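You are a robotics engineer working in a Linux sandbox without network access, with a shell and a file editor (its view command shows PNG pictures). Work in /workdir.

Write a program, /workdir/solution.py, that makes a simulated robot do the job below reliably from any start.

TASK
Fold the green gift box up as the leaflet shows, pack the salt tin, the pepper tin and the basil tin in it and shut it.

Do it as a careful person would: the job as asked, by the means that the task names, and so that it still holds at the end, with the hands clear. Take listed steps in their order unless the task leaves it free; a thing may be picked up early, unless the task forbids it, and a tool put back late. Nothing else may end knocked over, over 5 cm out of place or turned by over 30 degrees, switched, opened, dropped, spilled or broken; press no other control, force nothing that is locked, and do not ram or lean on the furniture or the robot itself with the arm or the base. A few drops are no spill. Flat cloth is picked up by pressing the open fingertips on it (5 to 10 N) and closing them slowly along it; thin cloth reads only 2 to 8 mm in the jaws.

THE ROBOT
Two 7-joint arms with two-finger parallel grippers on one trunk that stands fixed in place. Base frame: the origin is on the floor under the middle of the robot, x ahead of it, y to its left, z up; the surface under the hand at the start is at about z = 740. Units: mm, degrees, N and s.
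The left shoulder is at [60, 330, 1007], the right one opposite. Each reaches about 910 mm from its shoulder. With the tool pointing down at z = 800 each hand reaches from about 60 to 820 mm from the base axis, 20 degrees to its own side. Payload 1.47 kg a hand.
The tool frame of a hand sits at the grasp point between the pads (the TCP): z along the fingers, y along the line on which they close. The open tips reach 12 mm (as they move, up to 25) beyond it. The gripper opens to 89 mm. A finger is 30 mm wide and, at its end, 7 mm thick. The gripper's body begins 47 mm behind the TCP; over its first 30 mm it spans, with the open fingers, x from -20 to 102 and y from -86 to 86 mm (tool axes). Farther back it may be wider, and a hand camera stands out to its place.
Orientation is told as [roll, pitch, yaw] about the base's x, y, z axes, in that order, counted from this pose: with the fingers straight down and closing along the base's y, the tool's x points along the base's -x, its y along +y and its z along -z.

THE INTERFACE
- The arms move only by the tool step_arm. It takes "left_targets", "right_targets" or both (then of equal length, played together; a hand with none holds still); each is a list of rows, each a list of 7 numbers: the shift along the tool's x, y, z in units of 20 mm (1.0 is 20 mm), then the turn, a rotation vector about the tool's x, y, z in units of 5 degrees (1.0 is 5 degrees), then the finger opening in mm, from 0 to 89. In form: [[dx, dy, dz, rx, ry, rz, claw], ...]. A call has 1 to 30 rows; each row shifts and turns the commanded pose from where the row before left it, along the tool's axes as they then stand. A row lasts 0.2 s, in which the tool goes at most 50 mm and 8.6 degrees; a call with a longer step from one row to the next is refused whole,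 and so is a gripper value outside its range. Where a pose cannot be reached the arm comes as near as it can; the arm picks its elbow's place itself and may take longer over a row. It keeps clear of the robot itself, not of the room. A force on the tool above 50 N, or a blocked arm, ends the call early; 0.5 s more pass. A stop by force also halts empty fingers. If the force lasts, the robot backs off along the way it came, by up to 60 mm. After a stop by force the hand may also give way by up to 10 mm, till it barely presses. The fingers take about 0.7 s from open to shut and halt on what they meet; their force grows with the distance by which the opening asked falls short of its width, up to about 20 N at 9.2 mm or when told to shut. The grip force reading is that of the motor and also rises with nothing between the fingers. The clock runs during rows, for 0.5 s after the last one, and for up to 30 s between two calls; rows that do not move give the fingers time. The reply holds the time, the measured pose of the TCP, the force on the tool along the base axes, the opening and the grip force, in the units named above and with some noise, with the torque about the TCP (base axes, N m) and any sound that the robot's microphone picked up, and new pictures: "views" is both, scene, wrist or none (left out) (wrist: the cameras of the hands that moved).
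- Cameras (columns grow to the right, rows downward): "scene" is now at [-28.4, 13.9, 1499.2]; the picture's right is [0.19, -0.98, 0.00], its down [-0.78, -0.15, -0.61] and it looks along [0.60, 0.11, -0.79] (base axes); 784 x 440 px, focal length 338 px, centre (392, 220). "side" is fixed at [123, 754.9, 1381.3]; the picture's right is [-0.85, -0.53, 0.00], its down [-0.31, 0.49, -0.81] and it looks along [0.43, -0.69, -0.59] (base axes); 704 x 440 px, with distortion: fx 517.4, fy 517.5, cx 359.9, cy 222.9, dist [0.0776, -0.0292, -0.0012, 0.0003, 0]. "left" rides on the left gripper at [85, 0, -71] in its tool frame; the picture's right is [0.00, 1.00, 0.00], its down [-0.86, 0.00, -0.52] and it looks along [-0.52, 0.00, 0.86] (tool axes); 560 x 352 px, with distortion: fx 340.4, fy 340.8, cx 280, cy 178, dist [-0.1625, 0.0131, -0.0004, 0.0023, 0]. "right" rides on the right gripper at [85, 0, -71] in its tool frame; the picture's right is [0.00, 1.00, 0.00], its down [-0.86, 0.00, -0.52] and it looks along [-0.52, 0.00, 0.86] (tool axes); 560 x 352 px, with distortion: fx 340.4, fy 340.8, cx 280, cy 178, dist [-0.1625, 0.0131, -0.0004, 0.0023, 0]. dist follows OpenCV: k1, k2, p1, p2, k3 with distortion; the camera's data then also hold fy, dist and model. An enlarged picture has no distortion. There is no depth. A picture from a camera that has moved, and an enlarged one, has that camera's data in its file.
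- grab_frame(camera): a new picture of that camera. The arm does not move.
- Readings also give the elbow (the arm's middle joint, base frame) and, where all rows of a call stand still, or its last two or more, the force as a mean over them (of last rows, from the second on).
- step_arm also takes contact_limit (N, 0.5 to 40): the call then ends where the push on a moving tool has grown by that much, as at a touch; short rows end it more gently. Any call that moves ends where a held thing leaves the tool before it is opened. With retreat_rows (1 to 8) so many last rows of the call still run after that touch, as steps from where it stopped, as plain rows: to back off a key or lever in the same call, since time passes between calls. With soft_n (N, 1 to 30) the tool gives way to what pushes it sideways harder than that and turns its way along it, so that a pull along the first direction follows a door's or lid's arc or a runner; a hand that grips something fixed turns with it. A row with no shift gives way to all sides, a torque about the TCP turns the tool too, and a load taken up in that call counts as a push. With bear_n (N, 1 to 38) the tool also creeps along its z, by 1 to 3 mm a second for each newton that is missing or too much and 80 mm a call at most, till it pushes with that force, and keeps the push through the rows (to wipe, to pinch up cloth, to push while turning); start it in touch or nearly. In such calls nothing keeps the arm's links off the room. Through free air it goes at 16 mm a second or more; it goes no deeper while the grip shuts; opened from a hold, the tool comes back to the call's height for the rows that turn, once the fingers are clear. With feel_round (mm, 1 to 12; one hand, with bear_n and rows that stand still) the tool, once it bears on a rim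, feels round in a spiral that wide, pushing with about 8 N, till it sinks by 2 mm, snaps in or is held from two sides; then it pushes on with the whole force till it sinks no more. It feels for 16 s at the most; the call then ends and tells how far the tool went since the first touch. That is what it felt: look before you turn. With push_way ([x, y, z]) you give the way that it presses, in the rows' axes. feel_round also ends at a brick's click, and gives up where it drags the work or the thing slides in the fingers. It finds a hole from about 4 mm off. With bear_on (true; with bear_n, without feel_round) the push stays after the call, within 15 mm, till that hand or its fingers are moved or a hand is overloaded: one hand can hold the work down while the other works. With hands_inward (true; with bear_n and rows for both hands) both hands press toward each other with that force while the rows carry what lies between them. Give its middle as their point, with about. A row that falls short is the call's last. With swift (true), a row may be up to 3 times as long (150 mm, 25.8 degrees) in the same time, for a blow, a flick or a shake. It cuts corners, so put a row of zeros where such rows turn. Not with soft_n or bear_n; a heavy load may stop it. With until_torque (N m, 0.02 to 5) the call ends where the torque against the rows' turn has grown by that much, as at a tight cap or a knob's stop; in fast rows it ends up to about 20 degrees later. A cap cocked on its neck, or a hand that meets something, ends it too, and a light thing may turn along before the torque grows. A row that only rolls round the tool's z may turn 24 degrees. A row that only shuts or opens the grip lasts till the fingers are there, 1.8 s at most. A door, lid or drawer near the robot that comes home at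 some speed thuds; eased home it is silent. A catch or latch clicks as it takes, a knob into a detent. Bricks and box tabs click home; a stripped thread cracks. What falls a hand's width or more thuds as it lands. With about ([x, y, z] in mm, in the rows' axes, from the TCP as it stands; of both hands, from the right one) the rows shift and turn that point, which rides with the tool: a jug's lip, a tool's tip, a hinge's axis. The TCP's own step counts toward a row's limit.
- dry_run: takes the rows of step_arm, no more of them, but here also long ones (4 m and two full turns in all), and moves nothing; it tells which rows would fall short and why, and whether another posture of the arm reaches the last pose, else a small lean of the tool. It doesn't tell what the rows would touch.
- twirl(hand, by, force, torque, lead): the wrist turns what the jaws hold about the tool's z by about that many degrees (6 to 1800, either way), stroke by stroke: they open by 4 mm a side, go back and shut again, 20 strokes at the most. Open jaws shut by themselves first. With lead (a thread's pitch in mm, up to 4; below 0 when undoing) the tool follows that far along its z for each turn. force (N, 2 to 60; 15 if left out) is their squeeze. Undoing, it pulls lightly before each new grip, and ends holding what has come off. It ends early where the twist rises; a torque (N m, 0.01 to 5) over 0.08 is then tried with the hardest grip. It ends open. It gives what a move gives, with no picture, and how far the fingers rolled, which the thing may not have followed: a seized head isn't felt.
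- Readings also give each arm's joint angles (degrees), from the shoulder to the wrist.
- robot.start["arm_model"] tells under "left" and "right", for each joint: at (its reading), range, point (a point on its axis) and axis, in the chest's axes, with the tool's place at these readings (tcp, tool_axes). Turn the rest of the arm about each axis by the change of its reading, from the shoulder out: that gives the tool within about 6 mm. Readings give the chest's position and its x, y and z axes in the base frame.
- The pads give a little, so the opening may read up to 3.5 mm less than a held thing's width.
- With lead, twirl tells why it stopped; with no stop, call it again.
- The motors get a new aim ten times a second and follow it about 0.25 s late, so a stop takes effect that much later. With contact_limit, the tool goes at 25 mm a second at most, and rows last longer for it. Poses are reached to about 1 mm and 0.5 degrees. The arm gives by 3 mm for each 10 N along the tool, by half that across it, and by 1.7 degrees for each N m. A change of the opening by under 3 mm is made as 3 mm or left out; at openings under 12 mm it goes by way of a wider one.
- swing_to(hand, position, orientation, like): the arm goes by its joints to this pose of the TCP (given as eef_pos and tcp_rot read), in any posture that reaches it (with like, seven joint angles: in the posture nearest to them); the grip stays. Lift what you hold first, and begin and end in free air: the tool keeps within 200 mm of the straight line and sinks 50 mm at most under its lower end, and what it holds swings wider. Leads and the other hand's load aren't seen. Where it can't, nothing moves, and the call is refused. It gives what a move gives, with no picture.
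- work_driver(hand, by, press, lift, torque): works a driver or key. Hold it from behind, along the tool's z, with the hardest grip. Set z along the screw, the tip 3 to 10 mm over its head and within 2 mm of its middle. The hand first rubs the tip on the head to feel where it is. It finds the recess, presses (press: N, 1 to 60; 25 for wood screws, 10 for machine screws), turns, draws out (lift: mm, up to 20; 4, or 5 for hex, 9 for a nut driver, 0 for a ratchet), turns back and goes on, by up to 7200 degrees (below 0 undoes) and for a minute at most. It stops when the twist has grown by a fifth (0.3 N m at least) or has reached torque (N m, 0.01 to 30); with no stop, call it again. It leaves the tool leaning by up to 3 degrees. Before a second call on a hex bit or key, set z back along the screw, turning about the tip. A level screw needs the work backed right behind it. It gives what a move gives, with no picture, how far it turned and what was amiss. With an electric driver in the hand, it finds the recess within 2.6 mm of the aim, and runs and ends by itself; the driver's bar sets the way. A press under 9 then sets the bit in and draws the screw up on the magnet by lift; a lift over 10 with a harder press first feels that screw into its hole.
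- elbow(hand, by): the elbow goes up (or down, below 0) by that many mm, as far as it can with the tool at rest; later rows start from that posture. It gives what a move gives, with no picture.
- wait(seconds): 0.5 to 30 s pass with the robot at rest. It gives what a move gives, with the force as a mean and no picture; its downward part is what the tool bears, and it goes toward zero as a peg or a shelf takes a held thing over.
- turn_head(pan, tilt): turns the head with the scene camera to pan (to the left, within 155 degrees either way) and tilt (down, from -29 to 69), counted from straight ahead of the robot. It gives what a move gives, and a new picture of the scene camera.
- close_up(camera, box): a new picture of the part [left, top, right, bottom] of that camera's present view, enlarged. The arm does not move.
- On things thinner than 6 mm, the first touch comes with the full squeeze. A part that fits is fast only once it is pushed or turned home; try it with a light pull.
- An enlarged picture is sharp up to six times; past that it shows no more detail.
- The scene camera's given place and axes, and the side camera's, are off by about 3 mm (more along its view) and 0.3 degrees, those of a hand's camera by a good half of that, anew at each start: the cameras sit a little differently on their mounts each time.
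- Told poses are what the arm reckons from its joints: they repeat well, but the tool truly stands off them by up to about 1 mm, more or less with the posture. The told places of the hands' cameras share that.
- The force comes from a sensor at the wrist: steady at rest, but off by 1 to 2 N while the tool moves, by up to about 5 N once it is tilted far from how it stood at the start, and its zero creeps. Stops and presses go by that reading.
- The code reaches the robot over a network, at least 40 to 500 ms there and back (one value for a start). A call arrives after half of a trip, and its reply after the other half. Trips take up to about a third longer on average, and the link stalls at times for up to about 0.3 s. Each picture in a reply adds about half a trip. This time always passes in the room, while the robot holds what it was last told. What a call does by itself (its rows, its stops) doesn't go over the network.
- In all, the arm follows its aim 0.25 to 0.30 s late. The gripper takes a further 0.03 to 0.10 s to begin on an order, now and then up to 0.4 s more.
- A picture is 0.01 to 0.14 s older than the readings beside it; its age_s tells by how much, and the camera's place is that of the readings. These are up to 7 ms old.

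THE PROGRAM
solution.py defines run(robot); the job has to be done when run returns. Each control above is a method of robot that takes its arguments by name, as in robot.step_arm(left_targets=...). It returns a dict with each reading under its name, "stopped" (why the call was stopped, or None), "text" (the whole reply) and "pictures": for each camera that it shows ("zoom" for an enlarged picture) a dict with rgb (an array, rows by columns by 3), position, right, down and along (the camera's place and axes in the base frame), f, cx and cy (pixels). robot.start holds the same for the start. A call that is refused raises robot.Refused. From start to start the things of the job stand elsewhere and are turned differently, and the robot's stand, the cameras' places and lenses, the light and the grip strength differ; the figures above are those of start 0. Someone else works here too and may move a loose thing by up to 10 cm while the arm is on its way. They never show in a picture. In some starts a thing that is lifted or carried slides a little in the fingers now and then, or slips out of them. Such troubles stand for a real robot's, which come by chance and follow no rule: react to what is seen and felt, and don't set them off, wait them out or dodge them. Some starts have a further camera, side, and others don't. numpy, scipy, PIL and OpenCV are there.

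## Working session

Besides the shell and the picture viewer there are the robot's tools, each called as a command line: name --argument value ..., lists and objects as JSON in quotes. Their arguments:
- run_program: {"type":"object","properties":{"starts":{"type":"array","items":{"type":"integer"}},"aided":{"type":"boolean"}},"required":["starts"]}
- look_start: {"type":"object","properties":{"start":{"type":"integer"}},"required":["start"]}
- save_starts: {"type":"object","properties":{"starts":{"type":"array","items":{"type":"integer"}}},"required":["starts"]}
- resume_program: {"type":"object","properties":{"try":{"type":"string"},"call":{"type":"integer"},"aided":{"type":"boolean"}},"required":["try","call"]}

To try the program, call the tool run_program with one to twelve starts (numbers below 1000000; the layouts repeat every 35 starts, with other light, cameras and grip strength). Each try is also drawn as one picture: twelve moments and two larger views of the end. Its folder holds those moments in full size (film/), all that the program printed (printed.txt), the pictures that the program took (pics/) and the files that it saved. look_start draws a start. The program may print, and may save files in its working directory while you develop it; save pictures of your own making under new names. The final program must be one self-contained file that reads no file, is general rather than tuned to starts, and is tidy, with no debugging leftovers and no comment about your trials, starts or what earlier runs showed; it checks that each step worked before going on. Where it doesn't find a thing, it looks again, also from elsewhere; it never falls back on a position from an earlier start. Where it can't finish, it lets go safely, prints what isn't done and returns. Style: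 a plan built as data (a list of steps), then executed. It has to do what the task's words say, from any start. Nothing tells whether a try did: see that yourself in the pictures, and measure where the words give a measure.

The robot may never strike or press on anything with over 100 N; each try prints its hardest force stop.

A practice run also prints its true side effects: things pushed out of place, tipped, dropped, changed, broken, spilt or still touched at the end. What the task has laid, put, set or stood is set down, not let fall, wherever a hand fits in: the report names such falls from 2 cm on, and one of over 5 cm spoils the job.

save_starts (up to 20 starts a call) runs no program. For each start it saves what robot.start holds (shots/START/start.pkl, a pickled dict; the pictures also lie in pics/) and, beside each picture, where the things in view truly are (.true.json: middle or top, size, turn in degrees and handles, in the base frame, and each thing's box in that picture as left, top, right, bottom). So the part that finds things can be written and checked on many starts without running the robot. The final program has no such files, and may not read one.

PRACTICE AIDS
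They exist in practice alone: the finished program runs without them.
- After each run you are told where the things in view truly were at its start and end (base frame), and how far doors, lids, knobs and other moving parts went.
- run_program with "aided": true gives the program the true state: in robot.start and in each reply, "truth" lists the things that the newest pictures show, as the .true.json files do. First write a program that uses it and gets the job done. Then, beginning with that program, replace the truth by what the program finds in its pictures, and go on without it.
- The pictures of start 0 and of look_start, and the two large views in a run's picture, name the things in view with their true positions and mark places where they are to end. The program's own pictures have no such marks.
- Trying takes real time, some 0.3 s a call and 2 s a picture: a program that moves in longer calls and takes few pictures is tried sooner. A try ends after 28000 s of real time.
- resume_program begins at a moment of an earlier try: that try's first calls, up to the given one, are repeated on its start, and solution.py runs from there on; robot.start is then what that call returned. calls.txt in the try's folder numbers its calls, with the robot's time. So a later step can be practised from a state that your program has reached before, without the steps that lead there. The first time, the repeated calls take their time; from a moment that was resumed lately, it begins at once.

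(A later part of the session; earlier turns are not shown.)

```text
truly, parts that move: green gift box left outer wall turns from 90 (shut) to 0 (open) degrees: -0 at the start, -0 to 90.4 on the way, 89.6 at the end; green gift box left wall top turns from 90 (shut) to 0 (open) degrees: 0 at the start, 0 to 94.2 on the way, 93 at the end; green gift box left inner wall turns from 90 (shut) to 0 (open) degrees: 0 at the start, 0 to 110.5 on the way, 86.4 at the end; green gift box left back ear turns from 90 (shut) to 0 (open) degrees: 0 at the start, -1.2 to 151.1 on the way, 89.5 at the end; green gift box left front ear turns from 90 (shut) to 0 (open) degrees: -0 at the start, -46.8 to 148.5 on the way, 89.5 at the end; green gift box back wall turns from 90 (shut) to 0 (open) degrees: -0 at the start, -0.1 to 135.2 on the way, 91 at the end; green gift box front wall turns from 90 (shut) to 0 (open) degrees: 0 at the start, 0 to 151.6 on the way, 89.3 at the end; green gift box left lid wing turns from 90 (shut) to 0 (open) degrees: 0 at the start, 0 to 152.2 on the way, 90.2 at the end
Trouble in 'pack the basil tin': the basil tin met something on its way in
The box is folded, packed and shut.

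start 162: the program ran to its end; ended at 1171 s after 550 calls; force stops 0; side effects: none; picture: runs/105_start162/film.png
truly, at the start (base frame, mm): green gift box middle [534.0, 22.0, 741.0], turned -95.0 degrees; salt tin middle [755.0, 361.0, 749.0], turned 77.0 degrees; green gift box inside top [538.0, 21.0, 743.0], turned -95.0 degrees; pepper tin middle [564.0, -348.0, 749.0], turned 16.0 degrees; basil tin middle [723.0, -255.0, 749.0], turned -84.0 degrees; green gift box left front ear middle [460.0, 137.0, 741.0], turned to -0.0 degrees (shut 90.0, open 0.0); green gift box left outer wall middle [545.0, 141.0, 741.0], turned to -0.0 degrees (shut 90.0, open 0.0); green gift box left wall top middle [548.0, 176.0, 741.0], turned to 0.0 degrees (shut 90.0, open 0.0); green gift box front wall middle [449.0, 29.0, 741.0], turned to -0.0 degrees (shut 90.0, open 0.0); green gift box left inner wall middle [551.0, 210.0, 741.0], turned to 0.0 degrees (shut 90.0, open 0.0); green gift box right inner wall middle [517.0, -167.0, 741.0], turned to 0.0 degrees (shut 90.0, open 0.0); green gift box right front ear middle [441.0, -79.0, 741.0], turned to -0.0 degrees (shut 90.0, open 0.0); green gift box right wall top middle [520.0, -133.0, 741.0], turned to 0.0 degrees (shut 90.0, open 0.0); green gift box right outer wall middle [524.0, -98.0, 741.0], turned to -0.0 degrees (shut 90.0, open 0.0); green gift box left back ear middle [627.0, 123.0, 741.0], turned to 0.0 degrees (shut 90.0, open 0.0); green gift box right back ear middle [608.0, -94.0, 741.0], turned to 0.0 degrees (shut 90.0, open 0.0)
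truly, at the end (base frame, mm): green gift box middle [538.0, 24.0, 741.0], turned -91.0 degrees; salt tin middle [548.0, 68.0, 752.0], turned -2.0 degrees; green gift box inside top [542.0, 24.0, 743.0], turned -91.0 degrees; pepper tin middle [547.0, -18.0, 752.0], turned -1.0 degrees; basil tin middle [543.0, 24.0, 752.0], turned -1.0 degrees; green gift box left wall top middle [540.0, 109.0, 805.0], turned to 89.8 degrees (shut 90.0, open 0.0); green gift box left front ear middle [510.0, 110.0, 772.0], turned to 89.5 degrees (shut 90.0, open 0.0); green gift box left outer wall middle [540.0, 112.0, 773.0], turned to 89.6 degrees (shut 90.0, open 0.0); green gift box left lid wing middle [541.0, 101.0, 779.0], turned to 89.7 degrees (shut 90.0, open 0.0); green gift box left inner wall middle [540.0, 105.0, 774.0], turned to 89.6 degrees (shut 90.0, open 0.0); green gift box left back ear middle [570.0, 108.0, 771.0], turned to 89.5 degrees (shut 90.0, open 0.0); green gift box right wall top middle [536.0, -61.0, 805.0], turned to 90.2 degrees (shut 90.0, open 0.0); green gift box right front ear middle [506.0, -61.0, 772.0], turned to 89.5 degrees (shut 90.0, open 0.0); green gift box right outer wall middle [536.0, -65.0, 773.0], turned to 89.6 degrees (shut 90.0, open 0.0); green gift box right lid wing middle [537.0, -53.0, 779.0], turned to 89.7 degrees (shut 90.0, open 0.0); green gift box right inner wall middle [536.0, -58.0, 774.0], turned to 89.2 degrees (shut 90.0, open 0.0)
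truly, parts that move: green gift box left front ear turns from 90 (shut) to 0 (open) degrees: -0 at the start, -26.4 to 144.7 on the way, 89.5 at the end; green gift box left outer wall turns from 90 (shut) to 0 (open) degrees: -0 at the start, -0 to 90.4 on the way, 89.6 at the end; green gift box left wall top turns from 90 (shut) to 0 (open) degrees: 0 at the start, 0 to 92.9 on the way, 89.8 at the end; green gift box front wall turns from 90 (shut) to 0 (open) degrees: -0 at the start, -0 to 145.9 on the way, 89.2 at the end; green gift box left inner wall turns from 90 (shut) to 0 (open) degrees: 0 at the start, 0 to 110.6 on the way, 89.6 at the end; green gift box right inner wall turns from 90 (shut) to 0 (open) degrees: 0 at the start, 0 to 117.1 on the way, 89.2 at the end; green gift box right front ear turns from 90 (shut) to 0 (open) degrees: -0 at the start, -26.4 to 146.7 on the way, 89.5 at the end; green gift box right wall top turns from 90 (shut) to 0 (open) degrees: 0 at the start, 0 to 91.4 on the way, 90.2 at the end
The box is folded, packed and shut.

start 167: the program ran to its end; ended at 1470 s after 644 calls; force stops 0; side effects: none; picture: runs/105_start167/film.png
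truly, at the start (base frame, mm): green gift box middle [604.0, -188.0, 741.0], turned 32.0 degrees; salt tin middle [525.0, 215.0, 749.0], turned -90.0 degrees; green gift box inside top [602.0, -185.0, 743.0], turned 32.0 degrees; pepper tin middle [542.0, -386.0, 749.0], turned 169.0 degrees; basil tin middle [758.0, -377.0, 749.0], turned 113.0 degrees; green gift box tuck flap middle [470.0, 22.0, 741.0], turned to -0.0 degrees (shut 90.0, open 0.0); green gift box lid middle [513.0, -45.0, 741.0], turned to -0.0 degrees (shut 90.0, open 0.0); green gift box left lid wing middle [428.0, -99.0, 741.0], turned to 0.0 degrees (shut 90.0, open 0.0); green gift box right lid wing middle [597.0, 9.0, 741.0], turned to 0.0 degrees (shut 90.0, open 0.0); green gift box back wall middle [558.0, -116.0, 741.0], turned to -0.0 degrees (shut 90.0, open 0.0); green gift box left inner wall middle [444.0, -290.0, 741.0], turned to -0.0 degrees (shut 90.0, open 0.0); green gift box left wall top middle [473.0, -271.0, 741.0], turned to -0.0 degrees (shut 90.0, open 0.0); green gift box left back ear middle [467.0, -176.0, 741.0], turned to 0.0 degrees (shut 90.0, open 0.0); green gift box left front ear middle [557.0, -317.0, 741.0], turned to -0.0 degrees (shut 90.0, open 0.0); green gift box right back ear middle [650.0, -59.0, 741.0], turned to 0.0 degrees (shut 90.0, open 0.0); green gift box left outer wall middle [503.0, -253.0, 741.0], turned to -0.0 degrees (shut 90.0, open 0.0)
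truly, at the end (base frame, mm): green gift box middle [525.0, -50.0, 741.0], turned -90.0 degrees; salt tin middle [534.0, -7.0, 752.0], turned 179.0 degrees; green gift box inside top [529.0, -50.0, 743.0], turned -90.0 degrees; pepper tin middle [534.0, -92.0, 752.0], turned 180.0 degrees; basil tin middle [533.0, -50.0, 752.0], turned 180.0 degrees; green gift box right wall top middle [524.0, -135.0, 805.0], turned to 88.9 degrees (shut 90.0, open 0.0); green gift box right front ear middle [494.0, -135.0, 772.0], turned to 89.5 degrees (shut 90.0, open 0.0); green gift box right outer wall middle [524.0, -139.0, 773.0], turned to 89.6 degrees (shut 90.0, open 0.0); green gift box right lid wing middle [526.0, -127.0, 779.0], turned to 89.1 degrees (shut 90.0, open 0.0); green gift box right inner wall middle [524.0, -131.0, 774.0], turned to 90.5 degrees (shut 90.0, open 0.0); green gift box right back ear middle [554.0, -135.0, 771.0], turned to 89.5 degrees (shut 90.0, open 0.0); green gift box lid middle [525.0, -50.0, 802.0], turned to 91.4 degrees (shut 90.0, open 0.0); green gift box left wall top middle [526.0, 35.0, 804.0], turned to 93.7 degrees (shut 90.0, open 0.0); green gift box front wall middle [471.0, -50.0, 773.0], turned to 89.3 degrees (shut 90.0, open 0.0); green gift box tuck flap middle [474.0, -50.0, 772.0], turned to 88.2 degrees (shut 90.0, open 0.0); green gift box left front ear middle [495.0, 35.0, 772.0], turned to 89.5 degrees (shut 90.0, open 0.0)
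truly, parts that move: green gift box tuck flap turns from 90 (shut) to 0 (open) degrees: -0 at the start, -0.7 to 114.5 on the way, 88.2 at the end; green gift box lid turns from 90 (shut) to 0 (open) degrees: -0 at the start, -18.9 to 91.4 on the way, 91.4 at the end; green gift box left lid wing turns from 90 (shut) to 0 (open) degrees: 0 at the start, 0 to 148.4 on the way, 88.5 at the end; green gift box right lid wing turns from 90 (shut) to 0 (open) degrees: 0 at the start, -1.6 to 148.2 on the way, 89.1 at the end; green gift box back wall turns from 90 (shut) to 0 (open) degrees: -0 at the start, -0 to 134 on the way, 91.1 at the end; green gift box left inner wall turns from 90 (shut) to 0 (open) degrees: -0 at the start, -0 to 110.5 on the way, 85.6 at the end; green gift box left wall top turns from 90 (shut) to 0 (open) degrees: -0 at the start, -0 to 94.9 on the way, 93.7 at the end; green gift box left back ear turns from 90 (shut) to 0 (open) degrees: 0 at the start, -0.1 to 151.6 on the way, 89.5 at the end
Trouble in 'pack the salt tin': the left hand has no proper hold
The box is folded, packed and shut.

start 171: the program ran to its end; ended at 1114 s after 573 calls; force stops 0; side effects: none; picture: runs/105_start171/film.png
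truly, at the start (base frame, mm): green gift box middle [571.0, -102.0, 741.0], turned -57.0 degrees; salt tin middle [601.0, 233.0, 749.0], turned -152.0 degrees; green gift box inside top [574.0, -100.0, 743.0], turned -57.0 degrees; pepper tin middle [669.0, -379.0, 749.0], turned -84.0 degrees; basil tin middle [561.0, -347.0, 749.0], turned 118.0 degrees; green gift box right front ear middle [558.0, -239.0, 741.0], turned to -0.0 degrees (shut 90.0, open 0.0); green gift box left inner wall middle [469.0, 57.0, 741.0], turned to 0.0 degrees (shut 90.0, open 0.0); green gift box left wall top middle [487.0, 28.0, 741.0], turned to 0.0 degrees (shut 90.0, open 0.0); green gift box left outer wall middle [506.0, -1.0, 741.0], turned to -0.0 degrees (shut 90.0, open 0.0); green gift box front wall middle [499.0, -148.0, 741.0], turned to 0.0 degrees (shut 90.0, open 0.0); green gift box right outer wall middle [635.0, -203.0, 741.0], turned to -0.0 degrees (shut 90.0, open 0.0); green gift box right wall top middle [654.0, -233.0, 741.0], turned to 0.0 degrees (shut 90.0, open 0.0); green gift box left back ear middle [583.0, 35.0, 741.0], turned to 0.0 degrees (shut 90.0, open 0.0); green gift box right inner wall middle [672.0, -262.0, 741.0], turned to 0.0 degrees (shut 90.0, open 0.0); green gift box left front ear middle [441.0, -56.0, 741.0], turned to -0.0 degrees (shut 90.0, open 0.0); green gift box left lid wing middle [660.0, 74.0, 741.0], turned to 0.0 degrees (shut 90.0, open 0.0)
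truly, at the end (base frame, mm): green gift box middle [534.0, -28.0, 741.0], turned -90.0 degrees; salt tin middle [542.0, 14.0, 752.0], turned 178.0 degrees; green gift box inside top [538.0, -28.0, 743.0], turned -90.0 degrees; pepper tin middle [543.0, -71.0, 752.0], turned 0.0 degrees; basil tin middle [541.0, -28.0, 752.0], turned 180.0 degrees; green gift box right wall top middle [533.0, -114.0, 804.0], turned to 90.6 degrees (shut 90.0, open 0.0); green gift box right front ear middle [502.0, -113.0, 772.0], turned to 89.5 degrees (shut 90.0, open 0.0); green gift box right outer wall middle [533.0, -117.0, 773.0], turned to 89.6 degrees (shut 90.0, open 0.0); green gift box right lid wing middle [534.0, -106.0, 779.0], turned to 89.0 degrees (shut 90.0, open 0.0); green gift box right inner wall middle [533.0, -110.0, 773.0], turned to 88.8 degrees (shut 90.0, open 0.0); green gift box right back ear middle [563.0, -114.0, 771.0], turned to 89.5 degrees (shut 90.0, open 0.0); green gift box left wall top middle [534.0, 57.0, 804.0], turned to 92.9 degrees (shut 90.0, open 0.0); green gift box left front ear middle [504.0, 57.0, 772.0], turned to 89.5 degrees (shut 90.0, open 0.0); green gift box left outer wall middle [534.0, 60.0, 773.0], turned to 89.6 degrees (shut 90.0, open 0.0); green gift box left lid wing middle [535.0, 48.0, 779.0], turned to 90.3 degrees (shut 90.0, open 0.0); green gift box left inner wall middle [534.0, 53.0, 773.0], turned to 86.5 degrees (shut 90.0, open 0.0)
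truly, parts that move: green gift box right front ear turns from 90 (shut) to 0 (open) degrees: -0 at the start, -27.9 to 147 on the way, 89.5 at the end; green gift box left inner wall turns from 90 (shut) to 0 (open) degrees: 0 at the start, 0 to 115 on the way, 86.5 at the end; green gift box left wall top turns from 90 (shut) to 0 (open) degrees: 0 at the start, 0 to 94 on the way, 92.9 at the end; green gift box left outer wall turns from 90 (shut) to 0 (open) degrees: -0 at the start, -0 to 90.4 on the way, 89.6 at the end; green gift box front wall turns from 90 (shut) to 0 (open) degrees: 0 at the start, 0 to 146.8 on the way, 89.2 at the end; green gift box right outer wall turns from 90 (shut) to 0 (open) degrees: -0 at the start, -0 to 90.4 on the way, 89.6 at the end; green gift box right wall top turns from 90 (shut) to 0 (open) degrees: 0 at the start, 0 to 91.6 on the way, 90.6 at the end; green gift box left back ear turns from 90 (shut) to 0 (open) degrees: 0 at the start, -0.2 to 150.7 on the way, 89.5 at the end
The box is folded, packed and shut.

start 165: the program ran to its end; ended at 1254 s after 575 calls; force stops 0; side effects: none; picture: runs/105_start165/film.png
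truly, at the start (base frame, mm): green gift box middle [557.0, 23.0, 741.0], turned 65.0 degrees; salt tin middle [455.0, 337.0, 749.0], turned 89.0 degrees; green gift box inside top [553.0, 24.0, 743.0], turned 65.0 degrees; pepper tin middle [556.0, -241.0, 749.0], turned 144.0 degrees; basil tin middle [660.0, -246.0, 749.0], turned -29.0 degrees; green gift box left inner wall middle [477.0, -149.0, 741.0], turned to 0.0 degrees (shut 90.0, open 0.0); green gift box left wall top middle [491.0, -118.0, 741.0], turned to 0.0 degrees (shut 90.0, open 0.0); green gift box left outer wall middle [506.0, -86.0, 741.0], turned to -0.0 degrees (shut 90.0, open 0.0); green gift box right lid wing middle [445.0, 185.0, 741.0], turned to 0.0 degrees (shut 90.0, open 0.0); green gift box left back ear middle [435.0, -40.0, 741.0], turned to 0.0 degrees (shut 90.0, open 0.0); green gift box lid middle [403.0, 94.0, 741.0], turned to -0.0 degrees (shut 90.0, open 0.0); green gift box tuck flap middle [330.0, 128.0, 741.0], turned to -0.0 degrees (shut 90.0, open 0.0); green gift box left front ear middle [587.0, -112.0, 741.0], turned to -0.0 degrees (shut 90.0, open 0.0); green gift box right back ear middle [526.0, 157.0, 741.0], turned to 0.0 degrees (shut 90.0, open 0.0); green gift box left lid wing middle [361.0, 3.0, 741.0], turned to 0.0 degrees (shut 90.0, open 0.0); green gift box back wall middle [479.0, 59.0, 741.0], turned to -0.0 degrees (shut 90.0, open 0.0)
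truly, at the end (base frame, mm): green gift box middle [481.0, 44.0, 741.0], turned -91.0 degrees; salt tin middle [487.0, 88.0, 752.0], turned -2.0 degrees; green gift box inside top [485.0, 44.0, 743.0], turned -91.0 degrees; pepper tin middle [484.0, 4.0, 752.0], turned 179.0 degrees; basil tin middle [483.0, 46.0, 752.0], turned -1.0 degrees; green gift box left wall top middle [483.0, 130.0, 805.0], turned to 90.2 degrees (shut 90.0, open 0.0); green gift box left outer wall middle [483.0, 133.0, 773.0], turned to 89.6 degrees (shut 90.0, open 0.0); green gift box left front ear middle [452.0, 130.0, 772.0], turned to 89.5 degrees (shut 90.0, open 0.0); green gift box left lid wing middle [484.0, 122.0, 779.0], turned to 89.0 degrees (shut 90.0, open 0.0); green gift box left inner wall middle [482.0, 126.0, 774.0], turned to 89.2 degrees (shut 90.0, open 0.0); green gift box left back ear middle [512.0, 129.0, 771.0], turned to 89.5 degrees (shut 90.0, open 0.0); green gift box lid middle [481.0, 44.0, 802.0], turned to 91.5 degrees (shut 90.0, open 0.0); green gift box right wall top middle [479.0, -41.0, 804.0], turned to 90.5 degrees (shut 90.0, open 0.0); green gift box front wall middle [426.0, 45.0, 773.0], turned to 89.3 degrees (shut 90.0, open 0.0); green gift box tuck flap middle [429.0, 45.0, 772.0], turned to 88.1 degrees (shut 90.0, open 0.0); green gift box right outer wall middle [479.0, -44.0, 773.0], turned to 89.6 degrees (shut 90.0, open 0.0)
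truly, parts that move: green gift box left inner wall turns from 90 (shut) to 0 (open) degrees: 0 at the start, 0 to 116.4 on the way, 89.2 at the end; green gift box left wall top turns from 90 (shut) to 0 (open) degrees: 0 at the start, 0 to 92.1 on the way, 90.2 at the end; green gift box left outer wall turns from 90 (shut) to 0 (open) degrees: -0 at the start, -0 to 90.4 on the way, 89.6 at the end; green gift box right lid wing turns from 90 (shut) to 0 (open) degrees: 0 at the start, -1.8 to 151.5 on the way, 89.9 at the end; green gift box left back ear turns from 90 (shut) to 0 (open) degrees: 0 at the start, -1.2 to 148.9 on the way, 89.5 at the end; green gift box lid turns from 90 (shut) to 0 (open) degrees: -0 at the start, -37.6 to 91.5 on the way, 91.5 at the end; green gift box tuck flap turns from 90 (shut) to 0 (open) degrees: -0 at the start, -1.3 to 117.6 on the way, 88.1 at the end; green gift box left front ear turns from 90 (shut) to 0 (open) degrees: -0 at the start, -24.5 to 148 on the way, 89.5 at the end
The box is folded, packed and shut.

start 182: the program ran to its end; ended at 1100 s after 568 calls; force stops 0; side effects: none; picture: runs/105_start182/film.png
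truly, at the start (base frame, mm): green gift box middle [506.0, -75.0, 741.0], turned -106.0 degrees; salt tin middle [451.0, 314.0, 749.0], turned 22.0 degrees; green gift box inside top [509.0, -76.0, 743.0], turned -106.0 degrees; pepper tin middle [569.0, -309.0, 749.0], turned -62.0 degrees; basil tin middle [741.0, -289.0, 749.0], turned -97.0 degrees; green gift box right wall top middle [462.0, -224.0, 741.0], turned to 0.0 degrees (shut 90.0, open 0.0); green gift box right inner wall middle [453.0, -257.0, 741.0], turned to 0.0 degrees (shut 90.0, open 0.0); green gift box right front ear middle [394.0, -156.0, 741.0], turned to -0.0 degrees (shut 90.0, open 0.0); green gift box right outer wall middle [472.0, -190.0, 741.0], turned to -0.0 degrees (shut 90.0, open 0.0); green gift box left front ear middle [455.0, 53.0, 741.0], turned to -0.0 degrees (shut 90.0, open 0.0); green gift box left inner wall middle [558.0, 107.0, 741.0], turned to 0.0 degrees (shut 90.0, open 0.0); green gift box left wall top middle [549.0, 74.0, 741.0], turned to 0.0 degrees (shut 90.0, open 0.0); green gift box left outer wall middle [539.0, 40.0, 741.0], turned to -0.0 degrees (shut 90.0, open 0.0); green gift box right back ear middle [556.0, -203.0, 741.0], turned to 0.0 degrees (shut 90.0, open 0.0); green gift box front wall middle [424.0, -51.0, 741.0], turned to 0.0 degrees (shut 90.0, open 0.0); green gift box back wall middle [588.0, -99.0, 741.0], turned to -0.0 degrees (shut 90.0, open 0.0)
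truly, at the end (base frame, mm): green gift box middle [482.0, 2.0, 741.0], turned -92.0 degrees; salt tin middle [492.0, 44.0, 752.0], turned -4.0 degrees; green gift box inside top [486.0, 2.0, 743.0], turned -92.0 degrees; pepper tin middle [489.0, -40.0, 752.0], turned -2.0 degrees; basil tin middle [491.0, 3.0, 752.0], turned -3.0 degrees; green gift box left wall top middle [486.0, 87.0, 805.0], turned to 88.0 degrees (shut 90.0, open 0.0); green gift box right wall top middle [478.0, -83.0, 804.0], turned to 91.0 degrees (shut 90.0, open 0.0); green gift box left front ear middle [455.0, 88.0, 772.0], turned to 89.5 degrees (shut 90.0, open 0.0); green gift box left outer wall middle [486.0, 91.0, 773.0], turned to 89.6 degrees (shut 90.0, open 0.0); green gift box right outer wall middle [478.0, -86.0, 773.0], turned to 89.6 degrees (shut 90.0, open 0.0); green gift box left lid wing middle [487.0, 79.0, 779.0], turned to 89.5 degrees (shut 90.0, open 0.0); green gift box left inner wall middle [486.0, 83.0, 774.0], turned to 91.4 degrees (shut 90.0, open 0.0); green gift box right front ear middle [448.0, -82.0, 772.0], turned to 89.5 degrees (shut 90.0, open 0.0); green gift box right lid wing middle [480.0, -75.0, 779.0], turned to 89.9 degrees (shut 90.0, open 0.0); green gift box right inner wall middle [479.0, -79.0, 773.0], turned to 88.4 degrees (shut 90.0, open 0.0); green gift box left back ear middle [515.0, 86.0, 771.0], turned to 89.5 degrees (shut 90.0, open 0.0)
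truly, parts that move: green gift box right wall top turns from 90 (shut) to 0 (open) degrees: 0 at the start, 0 to 92.2 on the way, 91 at the end; green gift box right inner wall turns from 90 (shut) to 0 (open) degrees: 0 at the start, 0 to 115.2 on the way, 88.4 at the end; green gift box right front ear turns from 90 (shut) to 0 (open) degrees: -0 at the start, -27.9 to 147.6 on the way, 89.5 at the end; green gift box right outer wall turns from 90 (shut) to 0 (open) degrees: -0 at the start, -0 to 90.4 on the way, 89.6 at the end; green gift box left front ear turns from 90 (shut) to 0 (open) degrees: -0 at the start, -27.9 to 142.9 on the way, 89.5 at the end; green gift box left inner wall turns from 90 (shut) to 0 (open) degrees: 0 at the start, 0 to 112.8 on the way, 91.4 at the end; green gift box left wall top turns from 90 (shut) to 0 (open) degrees: 0 at the start, 0 to 91.6 on the way, 88 at the end; green gift box left outer wall turns from 90 (shut) to 0 (open) degrees: -0 at the start, -0 to 90.4 on the way, 89.6 at the end
The box is folded, packed and shut.

start 185: the program ran to its end; ended at 1251 s after 625 calls; force stops 0; side effects: none; picture: runs/105_start185/film.png
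truly, at the start (base frame, mm): green gift box middle [628.0, 2.0, 741.0], turned 54.0 degrees; salt tin middle [501.0, 272.0, 749.0], turned -4.0 degrees; green gift box inside top [625.0, 4.0, 743.0], turned 54.0 degrees; pepper tin middle [535.0, -314.0, 749.0], turned 77.0 degrees; basil tin middle [739.0, -298.0, 749.0], turned 158.0 degrees; green gift box tuck flap middle [427.0, 149.0, 741.0], turned to -0.0 degrees (shut 90.0, open 0.0); green gift box lid middle [491.0, 102.0, 741.0], turned to -0.0 degrees (shut 90.0, open 0.0); green gift box left lid wing middle [432.0, 21.0, 741.0], turned to 0.0 degrees (shut 90.0, open 0.0); green gift box right lid wing middle [551.0, 183.0, 741.0], turned to 0.0 degrees (shut 90.0, open 0.0); green gift box back wall middle [559.0, 52.0, 741.0], turned to -0.0 degrees (shut 90.0, open 0.0); green gift box left inner wall middle [516.0, -151.0, 741.0], turned to 0.0 degrees (shut 90.0, open 0.0); green gift box left wall top middle [536.0, -123.0, 741.0], turned to 0.0 degrees (shut 90.0, open 0.0); green gift box left back ear middle [496.0, -36.0, 741.0], turned to 0.0 degrees (shut 90.0, open 0.0); green gift box right back ear middle [625.0, 139.0, 741.0], turned to 0.0 degrees (shut 90.0, open 0.0); green gift box left outer wall middle [557.0, -95.0, 741.0], turned to -0.0 degrees (shut 90.0, open 0.0); green gift box left front ear middle [631.0, -136.0, 741.0], turned to -0.0 degrees (shut 90.0, open 0.0)
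truly, at the end (base frame, mm): green gift box middle [485.0, -28.0, 741.0], turned -90.0 degrees; salt tin middle [494.0, 14.0, 752.0], turned -2.0 degrees; green gift box inside top [489.0, -28.0, 743.0], turned -90.0 degrees; pepper tin middle [494.0, -71.0, 752.0], turned -179.0 degrees; basil tin middle [492.0, -28.0, 752.0], turned 180.0 degrees; green gift box right wall top middle [484.0, -113.0, 805.0], turned to 89.3 degrees (shut 90.0, open 0.0); green gift box right outer wall middle [484.0, -117.0, 773.0], turned to 89.6 degrees (shut 90.0, open 0.0); green gift box right front ear middle [454.0, -113.0, 772.0], turned to 89.5 degrees (shut 90.0, open 0.0); green gift box right lid wing middle [485.0, -105.0, 779.0], turned to 90.3 degrees (shut 90.0, open 0.0); green gift box right inner wall middle [484.0, -109.0, 774.0], turned to 90.0 degrees (shut 90.0, open 0.0); green gift box right back ear middle [514.0, -113.0, 771.0], turned to 89.5 degrees (shut 90.0, open 0.0); green gift box left wall top middle [485.0, 57.0, 805.0], turned to 89.8 degrees (shut 90.0, open 0.0); green gift box left outer wall middle [485.0, 60.0, 773.0], turned to 89.6 degrees (shut 90.0, open 0.0); green gift box left front ear middle [454.0, 57.0, 772.0], turned to 89.5 degrees (shut 90.0, open 0.0); green gift box left lid wing middle [486.0, 49.0, 779.0], turned to 89.0 degrees (shut 90.0, open 0.0); green gift box left inner wall middle [485.0, 53.0, 774.0], turned to 89.6 degrees (shut 90.0, open 0.0)
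truly, parts that move: green gift box tuck flap turns from 90 (shut) to 0 (open) degrees: -0 at the start, -0 to 117.3 on the way, 88.3 at the end; green gift box lid turns from 90 (shut) to 0 (open) degrees: -0 at the start, -21.6 to 91.2 on the way, 91.2 at the end; green gift box left lid wing turns from 90 (shut) to 0 (open) degrees: 0 at the start, -0.3 to 149.3 on the way, 89 at the end; green gift box right lid wing turns from 90 (shut) to 0 (open) degrees: 0 at the start, -2.8 to 152.3 on the way, 90.3 at the end; green gift box back wall turns from 90 (shut) to 0 (open) degrees: -0 at the start, -0 to 136.1 on the way, 91.1 at the end; green gift box left inner wall turns from 90 (shut) to 0 (open) degrees: 0 at the start, 0 to 117.6 on the way, 89.6 at the end; green gift box left wall top turns from 90 (shut) to 0 (open) degrees: 0 at the start, 0 to 94.2 on the way, 89.8 at the end; green gift box left back ear turns from 90 (shut) to 0 (open) degrees: 0 at the start, -1.4 to 149.2 on the way, 89.5 at the end
Trouble in 'latch the right side': the right wall's tabs did not click
The box is folded, packed and shut.

start 180: the program ran to its end; ended at 1115 s after 588 calls; force stops 0; side effects: none; picture: runs/105_start180/film.png
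truly, at the start (base frame, mm): green gift box middle [469.0, -56.0, 741.0], turned -101.0 degrees; salt tin middle [376.0, 243.0, 749.0], turned -24.0 degrees; green gift box inside top [472.0, -57.0, 743.0], turned -101.0 degrees; pepper tin middle [341.0, -255.0, 749.0], turned 132.0 degrees; basil tin middle [599.0, -263.0, 749.0], turned 136.0 degrees; green gift box right inner wall middle [434.0, -242.0, 741.0], turned to 0.0 degrees (shut 90.0, open 0.0); green gift box right wall top middle [440.0, -209.0, 741.0], turned to 0.0 degrees (shut 90.0, open 0.0); green gift box left wall top middle [497.0, 96.0, 741.0], turned to 0.0 degrees (shut 90.0, open 0.0); green gift box right outer wall middle [446.0, -174.0, 741.0], turned to -0.0 degrees (shut 90.0, open 0.0); green gift box left outer wall middle [491.0, 62.0, 741.0], turned to -0.0 degrees (shut 90.0, open 0.0); green gift box left inner wall middle [503.0, 129.0, 741.0], turned to 0.0 degrees (shut 90.0, open 0.0); green gift box left back ear middle [571.0, 35.0, 741.0], turned to 0.0 degrees (shut 90.0, open 0.0); green gift box right back ear middle [531.0, -179.0, 741.0], turned to 0.0 degrees (shut 90.0, open 0.0); green gift box left front ear middle [406.0, 66.0, 741.0], turned to -0.0 degrees (shut 90.0, open 0.0); green gift box right front ear middle [366.0, -148.0, 741.0], turned to -0.0 degrees (shut 90.0, open 0.0); green gift box left lid wing middle [654.0, 11.0, 741.0], turned to 0.0 degrees (shut 90.0, open 0.0)
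truly, at the end (base frame, mm): green gift box middle [479.0, -1.0, 741.0], turned -92.0 degrees; salt tin middle [487.0, 42.0, 752.0], turned -2.0 degrees; green gift box inside top [483.0, -2.0, 743.0], turned -92.0 degrees; pepper tin middle [487.0, -44.0, 752.0], turned -180.0 degrees; basil tin middle [483.0, -2.0, 752.0], turned 179.0 degrees; green gift box right wall top middle [476.0, -87.0, 804.0], turned to 90.9 degrees (shut 90.0, open 0.0); green gift box left wall top middle [481.0, 84.0, 805.0], turned to 89.4 degrees (shut 90.0, open 0.0); green gift box right outer wall middle [476.0, -90.0, 773.0], turned to 89.6 degrees (shut 90.0, open 0.0); green gift box right front ear middle [446.0, -86.0, 772.0], turned to 89.5 degrees (shut 90.0, open 0.0); green gift box left outer wall middle [481.0, 87.0, 773.0], turned to 89.6 degrees (shut 90.0, open 0.0); green gift box left front ear middle [451.0, 85.0, 772.0], turned to 89.5 degrees (shut 90.0, open 0.0); green gift box right lid wing middle [478.0, -79.0, 779.0], turned to 89.1 degrees (shut 90.0, open 0.0); green gift box right inner wall middle [476.0, -83.0, 773.0], turned to 88.5 degrees (shut 90.0, open 0.0); green gift box left lid wing middle [482.0, 76.0, 779.0], turned to 89.8 degrees (shut 90.0, open 0.0); green gift box right back ear middle [506.0, -87.0, 771.0], turned to 89.5 degrees (shut 90.0, open 0.0); green gift box left inner wall middle [481.0, 80.0, 774.0], turned to 89.9 degrees (shut 90.0, open 0.0)
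truly, parts that move: green gift box right inner wall turns from 90 (shut) to 0 (open) degrees: 0 at the start, 0 to 116.4 on the way, 88.5 at the end; green gift box right wall top turns from 90 (shut) to 0 (open) degrees: 0 at the start, 0 to 92.3 on the way, 90.9 at the end; green gift box left wall top turns from 90 (shut) to 0 (open) degrees: 0 at the start, 0 to 92.5 on the way, 89.4 at the end; green gift box right outer wall turns from 90 (shut) to 0 (open) degrees: -0 at the start, -0 to 90.4 on the way, 89.6 at the end; green gift box left outer wall turns from 90 (shut) to 0 (open) degrees: -0 at the start, -0 to 90.4 on the way, 89.6 at the end; green gift box left inner wall turns from 90 (shut) to 0 (open) degrees: 0 at the start, 0 to 111.1 on the way, 89.9 at the end; green gift box left back ear turns from 90 (shut) to 0 (open) degrees: 0 at the start, -1.1 to 149.3 on the way, 89.5 at the end; green gift box right back ear turns from 90 (shut) to 0 (open) degrees: 0 at the start, -1.1 to 154.1 on the way, 89.5 at the end
The box is folded, packed and shut.

start 188: the program ran to its end; ended at 1098 s after 569 calls; force stops 0; side effects: none; picture: runs/105_start188/film.png
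truly, at the start (base frame, mm): green gift box middle [541.0, -7.0, 741.0], turned -86.0 degrees; salt tin middle [442.0, 332.0, 749.0], turned -103.0 degrees; green gift box inside top [545.0, -7.0, 743.0], turned -86.0 degrees; pepper tin middle [388.0, -139.0, 749.0], turned -172.0 degrees; basil tin middle [446.0, -287.0, 749.0], turned -50.0 degrees; green gift box right front ear middle [463.0, -121.0, 741.0], turned to -0.0 degrees (shut 90.0, open 0.0); green gift box right inner wall middle [552.0, -196.0, 741.0], turned to 0.0 degrees (shut 90.0, open 0.0); green gift box right wall top middle [550.0, -161.0, 741.0], turned to 0.0 degrees (shut 90.0, open 0.0); green gift box right outer wall middle [548.0, -127.0, 741.0], turned to -0.0 degrees (shut 90.0, open 0.0); green gift box left front ear middle [450.0, 97.0, 741.0], turned to -0.0 degrees (shut 90.0, open 0.0); green gift box left inner wall middle [529.0, 182.0, 741.0], turned to 0.0 degrees (shut 90.0, open 0.0); green gift box left wall top middle [531.0, 148.0, 741.0], turned to 0.0 degrees (shut 90.0, open 0.0); green gift box left outer wall middle [533.0, 113.0, 741.0], turned to -0.0 degrees (shut 90.0, open 0.0); green gift box front wall middle [456.0, -12.0, 741.0], turned to 0.0 degrees (shut 90.0, open 0.0); green gift box right back ear middle [631.0, -110.0, 741.0], turned to 0.0 degrees (shut 90.0, open 0.0); green gift box left back ear middle [618.0, 107.0, 741.0], turned to 0.0 degrees (shut 90.0, open 0.0)
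truly, at the end (base frame, mm): green gift box middle [479.0, 19.0, 741.0], turned -91.0 degrees; salt tin middle [484.0, 61.0, 752.0], turned 178.0 degrees; green gift box inside top [483.0, 19.0, 743.0], turned -91.0 degrees; pepper tin middle [485.0, -23.0, 752.0], turned -180.0 degrees; basil tin middle [481.0, 19.0, 752.0], turned -2.0 degrees; green gift box left wall top middle [481.0, 104.0, 804.0], turned to 91.0 degrees (shut 90.0, open 0.0); green gift box left outer wall middle [481.0, 108.0, 773.0], turned to 89.6 degrees (shut 90.0, open 0.0); green gift box left front ear middle [450.0, 105.0, 772.0], turned to 89.5 degrees (shut 90.0, open 0.0); green gift box left lid wing middle [482.0, 96.0, 780.0], turned to 89.9 degrees (shut 90.0, open 0.0); green gift box left inner wall middle [481.0, 100.0, 773.0], turned to 88.3 degrees (shut 90.0, open 0.0); green gift box right wall top middle [478.0, -66.0, 804.0], turned to 91.7 degrees (shut 90.0, open 0.0); green gift box left back ear middle [511.0, 104.0, 771.0], turned to 89.5 degrees (shut 90.0, open 0.0); green gift box right outer wall middle [478.0, -69.0, 773.0], turned to 89.6 degrees (shut 90.0, open 0.0); green gift box right front ear middle [447.0, -66.0, 772.0], turned to 89.5 degrees (shut 90.0, open 0.0); green gift box right lid wing middle [479.0, -58.0, 780.0], turned to 90.4 degrees (shut 90.0, open 0.0); green gift box right inner wall middle [478.0, -62.0, 773.0], turned to 87.6 degrees (shut 90.0, open 0.0)
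truly, parts that move: green gift box right front ear turns from 90 (shut) to 0 (open) degrees: -0 at the start, -46 to 148.5 on the way, 89.5 at the end; green gift box right inner wall turns from 90 (shut) to 0 (open) degrees: 0 at the start, 0 to 116.7 on the way, 87.6 at the end; green gift box right wall top turns from 90 (shut) to 0 (open) degrees: 0 at the start, 0 to 93.2 on the way, 91.7 at the end; green gift box right outer wall turns from 90 (shut) to 0 (open) degrees: -0 at the start, -0 to 90.4 on the way, 89.6 at the end; green gift box left front ear turns from 90 (shut) to 0 (open) degrees: -0 at the start, -46 to 143.8 on the way, 89.5 at the end; green gift box left inner wall turns from 90 (shut) to 0 (open) degrees: 0 at the start, 0 to 110.3 on the way, 88.3 at the end; green gift box left wall top turns from 90 (shut) to 0 (open) degrees: 0 at the start, 0 to 94 on the way, 91 at the end; green gift box left outer wall turns from 90 (shut) to 0 (open) degrees: -0 at the start, -0 to 90.4 on the way, 89.6 at the end
The box is folded, packed and shut.

start 166: the program ran to its end; ended at 1173 s after 591 calls; force stops 0; side effects: none; picture: runs/105_start166/film.png
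truly, at the start (base frame, mm): green gift box middle [601.0, -67.0, 741.0], turned -36.0 degrees; salt tin middle [457.0, 132.0, 749.0], turned -167.0 degrees; green gift box inside top [603.0, -63.0, 743.0], turned -36.0 degrees; pepper tin middle [552.0, -439.0, 749.0], turned 38.0 degrees; basil tin middle [422.0, -160.0, 749.0], turned 173.0 degrees; green gift box left inner wall middle [447.0, 44.0, 741.0], turned to 0.0 degrees (shut 90.0, open 0.0); green gift box left wall top middle [475.0, 24.0, 741.0], turned to 0.0 degrees (shut 90.0, open 0.0); green gift box left back ear middle [562.0, 65.0, 741.0], turned to 0.0 degrees (shut 90.0, open 0.0); green gift box left outer wall middle [504.0, 3.0, 741.0], turned to -0.0 degrees (shut 90.0, open 0.0); green gift box left lid wing middle [619.0, 130.0, 741.0], turned to 0.0 degrees (shut 90.0, open 0.0); green gift box left front ear middle [464.0, -72.0, 741.0], turned to -0.0 degrees (shut 90.0, open 0.0); green gift box front wall middle [551.0, -136.0, 741.0], turned to 0.0 degrees (shut 90.0, open 0.0); green gift box back wall middle [651.0, 3.0, 741.0], turned to -0.0 degrees (shut 90.0, open 0.0); green gift box lid middle [700.0, 71.0, 741.0], turned to -0.0 degrees (shut 90.0, open 0.0); green gift box right front ear middle [640.0, -198.0, 741.0], turned to -0.0 degrees (shut 90.0, open 0.0); green gift box tuck flap middle [747.0, 136.0, 741.0], turned to -0.0 degrees (shut 90.0, open 0.0)
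truly, at the end (base frame, mm): green gift box middle [479.0, -32.0, 741.0], turned -90.0 degrees; salt tin middle [485.0, 15.0, 752.0], turned 179.0 degrees; green gift box inside top [483.0, -32.0, 743.0], turned -90.0 degrees; pepper tin middle [486.0, -71.0, 752.0], turned -179.0 degrees; basil tin middle [483.0, -28.0, 752.0], turned -180.0 degrees; green gift box right wall top middle [479.0, -117.0, 805.0], turned to 89.8 degrees (shut 90.0, open 0.0); green gift box right outer wall middle [479.0, -121.0, 773.0], turned to 89.6 degrees (shut 90.0, open 0.0); green gift box right front ear middle [448.0, -117.0, 772.0], turned to 89.5 degrees (shut 90.0, open 0.0); green gift box right lid wing middle [480.0, -109.0, 780.0], turned to 90.2 degrees (shut 90.0, open 0.0); green gift box right inner wall middle [479.0, -113.0, 774.0], turned to 89.5 degrees (shut 90.0, open 0.0); green gift box right back ear middle [508.0, -117.0, 771.0], turned to 89.5 degrees (shut 90.0, open 0.0); green gift box left wall top middle [479.0, 53.0, 805.0], turned to 88.4 degrees (shut 90.0, open 0.0); green gift box left outer wall middle [480.0, 57.0, 773.0], turned to 89.6 degrees (shut 90.0, open 0.0); green gift box lid middle [479.0, -32.0, 803.0], turned to 90.5 degrees (shut 90.0, open 0.0); green gift box left front ear middle [449.0, 53.0, 772.0], turned to 89.5 degrees (shut 90.0, open 0.0); green gift box left lid wing middle [480.0, 45.0, 780.0], turned to 89.0 degrees (shut 90.0, open 0.0)
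truly, parts that move: green gift box left inner wall turns from 90 (shut) to 0 (open) degrees: 0 at the start, 0 to 113 on the way, 91 at the end; green gift box left wall top turns from 90 (shut) to 0 (open) degrees: 0 at the start, 0 to 91.4 on the way, 88.4 at the end; green gift box left back ear turns from 90 (shut) to 0 (open) degrees: 0 at the start, 0 to 150.2 on the way, 89.5 at the end; green gift box left outer wall turns from 90 (shut) to 0 (open) degrees: -0 at the start, -0 to 90.4 on the way, 89.6 at the end; green gift box left lid wing turns from 90 (shut) to 0 (open) degrees: 0 at the start, 0 to 150 on the way, 89 at the end; green gift box left front ear turns from 90 (shut) to 0 (open) degrees: -0 at the start, -48.5 to 147.1 on the way, 89.5 at the end; green gift box front wall turns from 90 (shut) to 0 (open) degrees: 0 at the start, 0 to 152.1 on the way, 89.2 at the end; green gift box back wall turns from 90 (shut) to 0 (open) degrees: -0 at the start, -0.1 to 133.3 on the way, 91.1 at the end
The box is folded, packed and shut.
```

View /workdir/runs/105_start32/film.png

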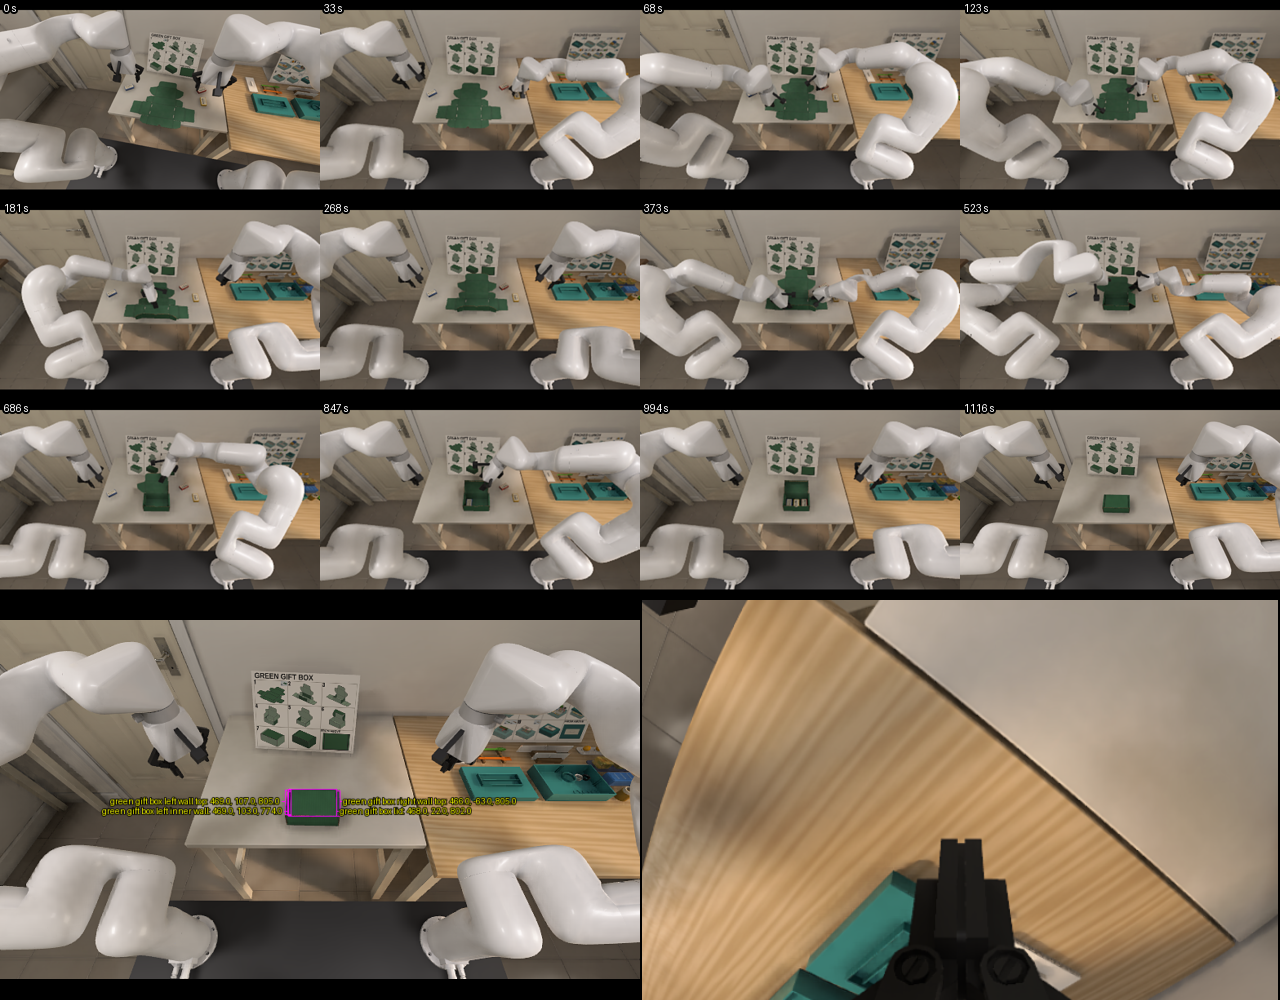

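```bash
cd /workdir && ls runs/105_start32 runs/105_start32/film && ls runs/105_start32/pics | tail -5 && cat dev/mont.py && for s in 32 33 34 162 167 171 165 182 185 180 188 166; do echo "== $s"; cat runs/105_start$s/printed.txt; done
```

```text
runs/105_start32:
calls.txt
film
film.png
pics
printed.txt
solution.py

runs/105_start32/film:
00_0s.png
01_33s.png
02_68s.png
03_123s.png
04_181s.png
05_268s.png
06_373s.png
07_523s.png
08_686s.png
09_847s.png
10_994s.png
11_1116s.png
604_zoom.png
607_right.json
607_right.png
634_zoom.json
634_zoom.png
import sys
from PIL import Image, ImageDraw
out=sys.argv[1]; cols=int(sys.argv[2]); fs=sys.argv[3:]
ims=[Image.open(f).convert('RGB') for f in fs]
w=max(i.width for i in ims); h=max(i.height for i in ims)
sc=min(1,1900/(w*cols)); w=int(w*sc); h=int(h*sc)
W=Image.new('RGB',(w*cols,h*((len(ims)+cols-1)//cols)))
for i,im in enumerate(ims):
    im=im.resize((int(im.width*sc),int(im.height*sc)),Image.LANCZOS); ImageDraw.Draw(im).text((4,2),fs[i].split('/')[-1],fill=(255,255,0))
    W.paste(im,((i%cols)*w,(i//cols)*h))
W.save(out)
== 32
The box is folded, packed and shut.
== 33
The box is folded, packed and shut.
== 34
Trouble in 'pack the basil tin': the basil tin met something on its way in
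The box is folded, packed and shut.
== 162
The box is folded, packed and shut.
== 167
Trouble in 'pack the salt tin': the left hand has no proper hold
The box is folded, packed and shut.
== 171
The box is folded, packed and shut.
== 165
The box is folded, packed and shut.
== 182
The box is folded, packed and shut.
== 185
Trouble in 'latch the right side': the right wall's tabs did not click
The box is folded, packed and shut.
== 180
The box is folded, packed and shut.
== 188
The box is folded, packed and shut.
== 166
The box is folded, packed and shut.
```

```bash
cd /workdir && mkdir -p /tmp/v && fs=""; for s in 32 33 34 162 167 171 165 182 185 180 188 166; do f=$(ls runs/105_start$s/pics/*_zoom.png | sort -V | tail -1); cp $f /tmp/v/end_$s.png; fs="$fs /tmp/v/end_$s.png"; done; python3 dev/mont.py /tmp/v/ends.png 4 $fs; ls runs/105_start32/pics/*.png | sort -V | tail -14; tail -75 runs/105_start32/calls.txt | cut -c1-110 | grep -v step_arm
```

```text
runs/105_start32/pics/525_zoom.png
runs/105_start32/pics/529_right.png
runs/105_start32/pics/533_zoom.png
runs/105_start32/pics/534_zoom.png
runs/105_start32/pics/539_right.png
runs/105_start32/pics/557_zoom.png
runs/105_start32/pics/560_right.png
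runs/105_start32/pics/564_zoom.png
runs/105_start32/pics/568_right.png
runs/105_start32/pics/584_zoom.png
runs/105_start32/pics/587_right.png
runs/105_start32/pics/604_zoom.png
runs/105_start32/pics/607_right.png
runs/105_start32/pics/634_zoom.png
503 984.5 s close_up
505 988.9 s wait
506 988.9 s grab_frame
509 993.0 s swing_to
510 994.2 s close_up
512 998.4 s wait
513 998.5 s grab_frame
516 1002.5 s swing_to
528 1024.3 s swing_to
529 1024.4 s close_up
531 1028.5 s wait
532 1028.6 s grab_frame
535 1032.6 s swing_to
547 1054.5 s swing_to
548 1054.5 s close_up
550 1058.6 s wait
551 1058.6 s grab_frame
554 1062.8 s swing_to
568 1101.5 s wait
573 1110.0 s swing_to
576 1116.3 s swing_to
577 1116.3 s close_up
```

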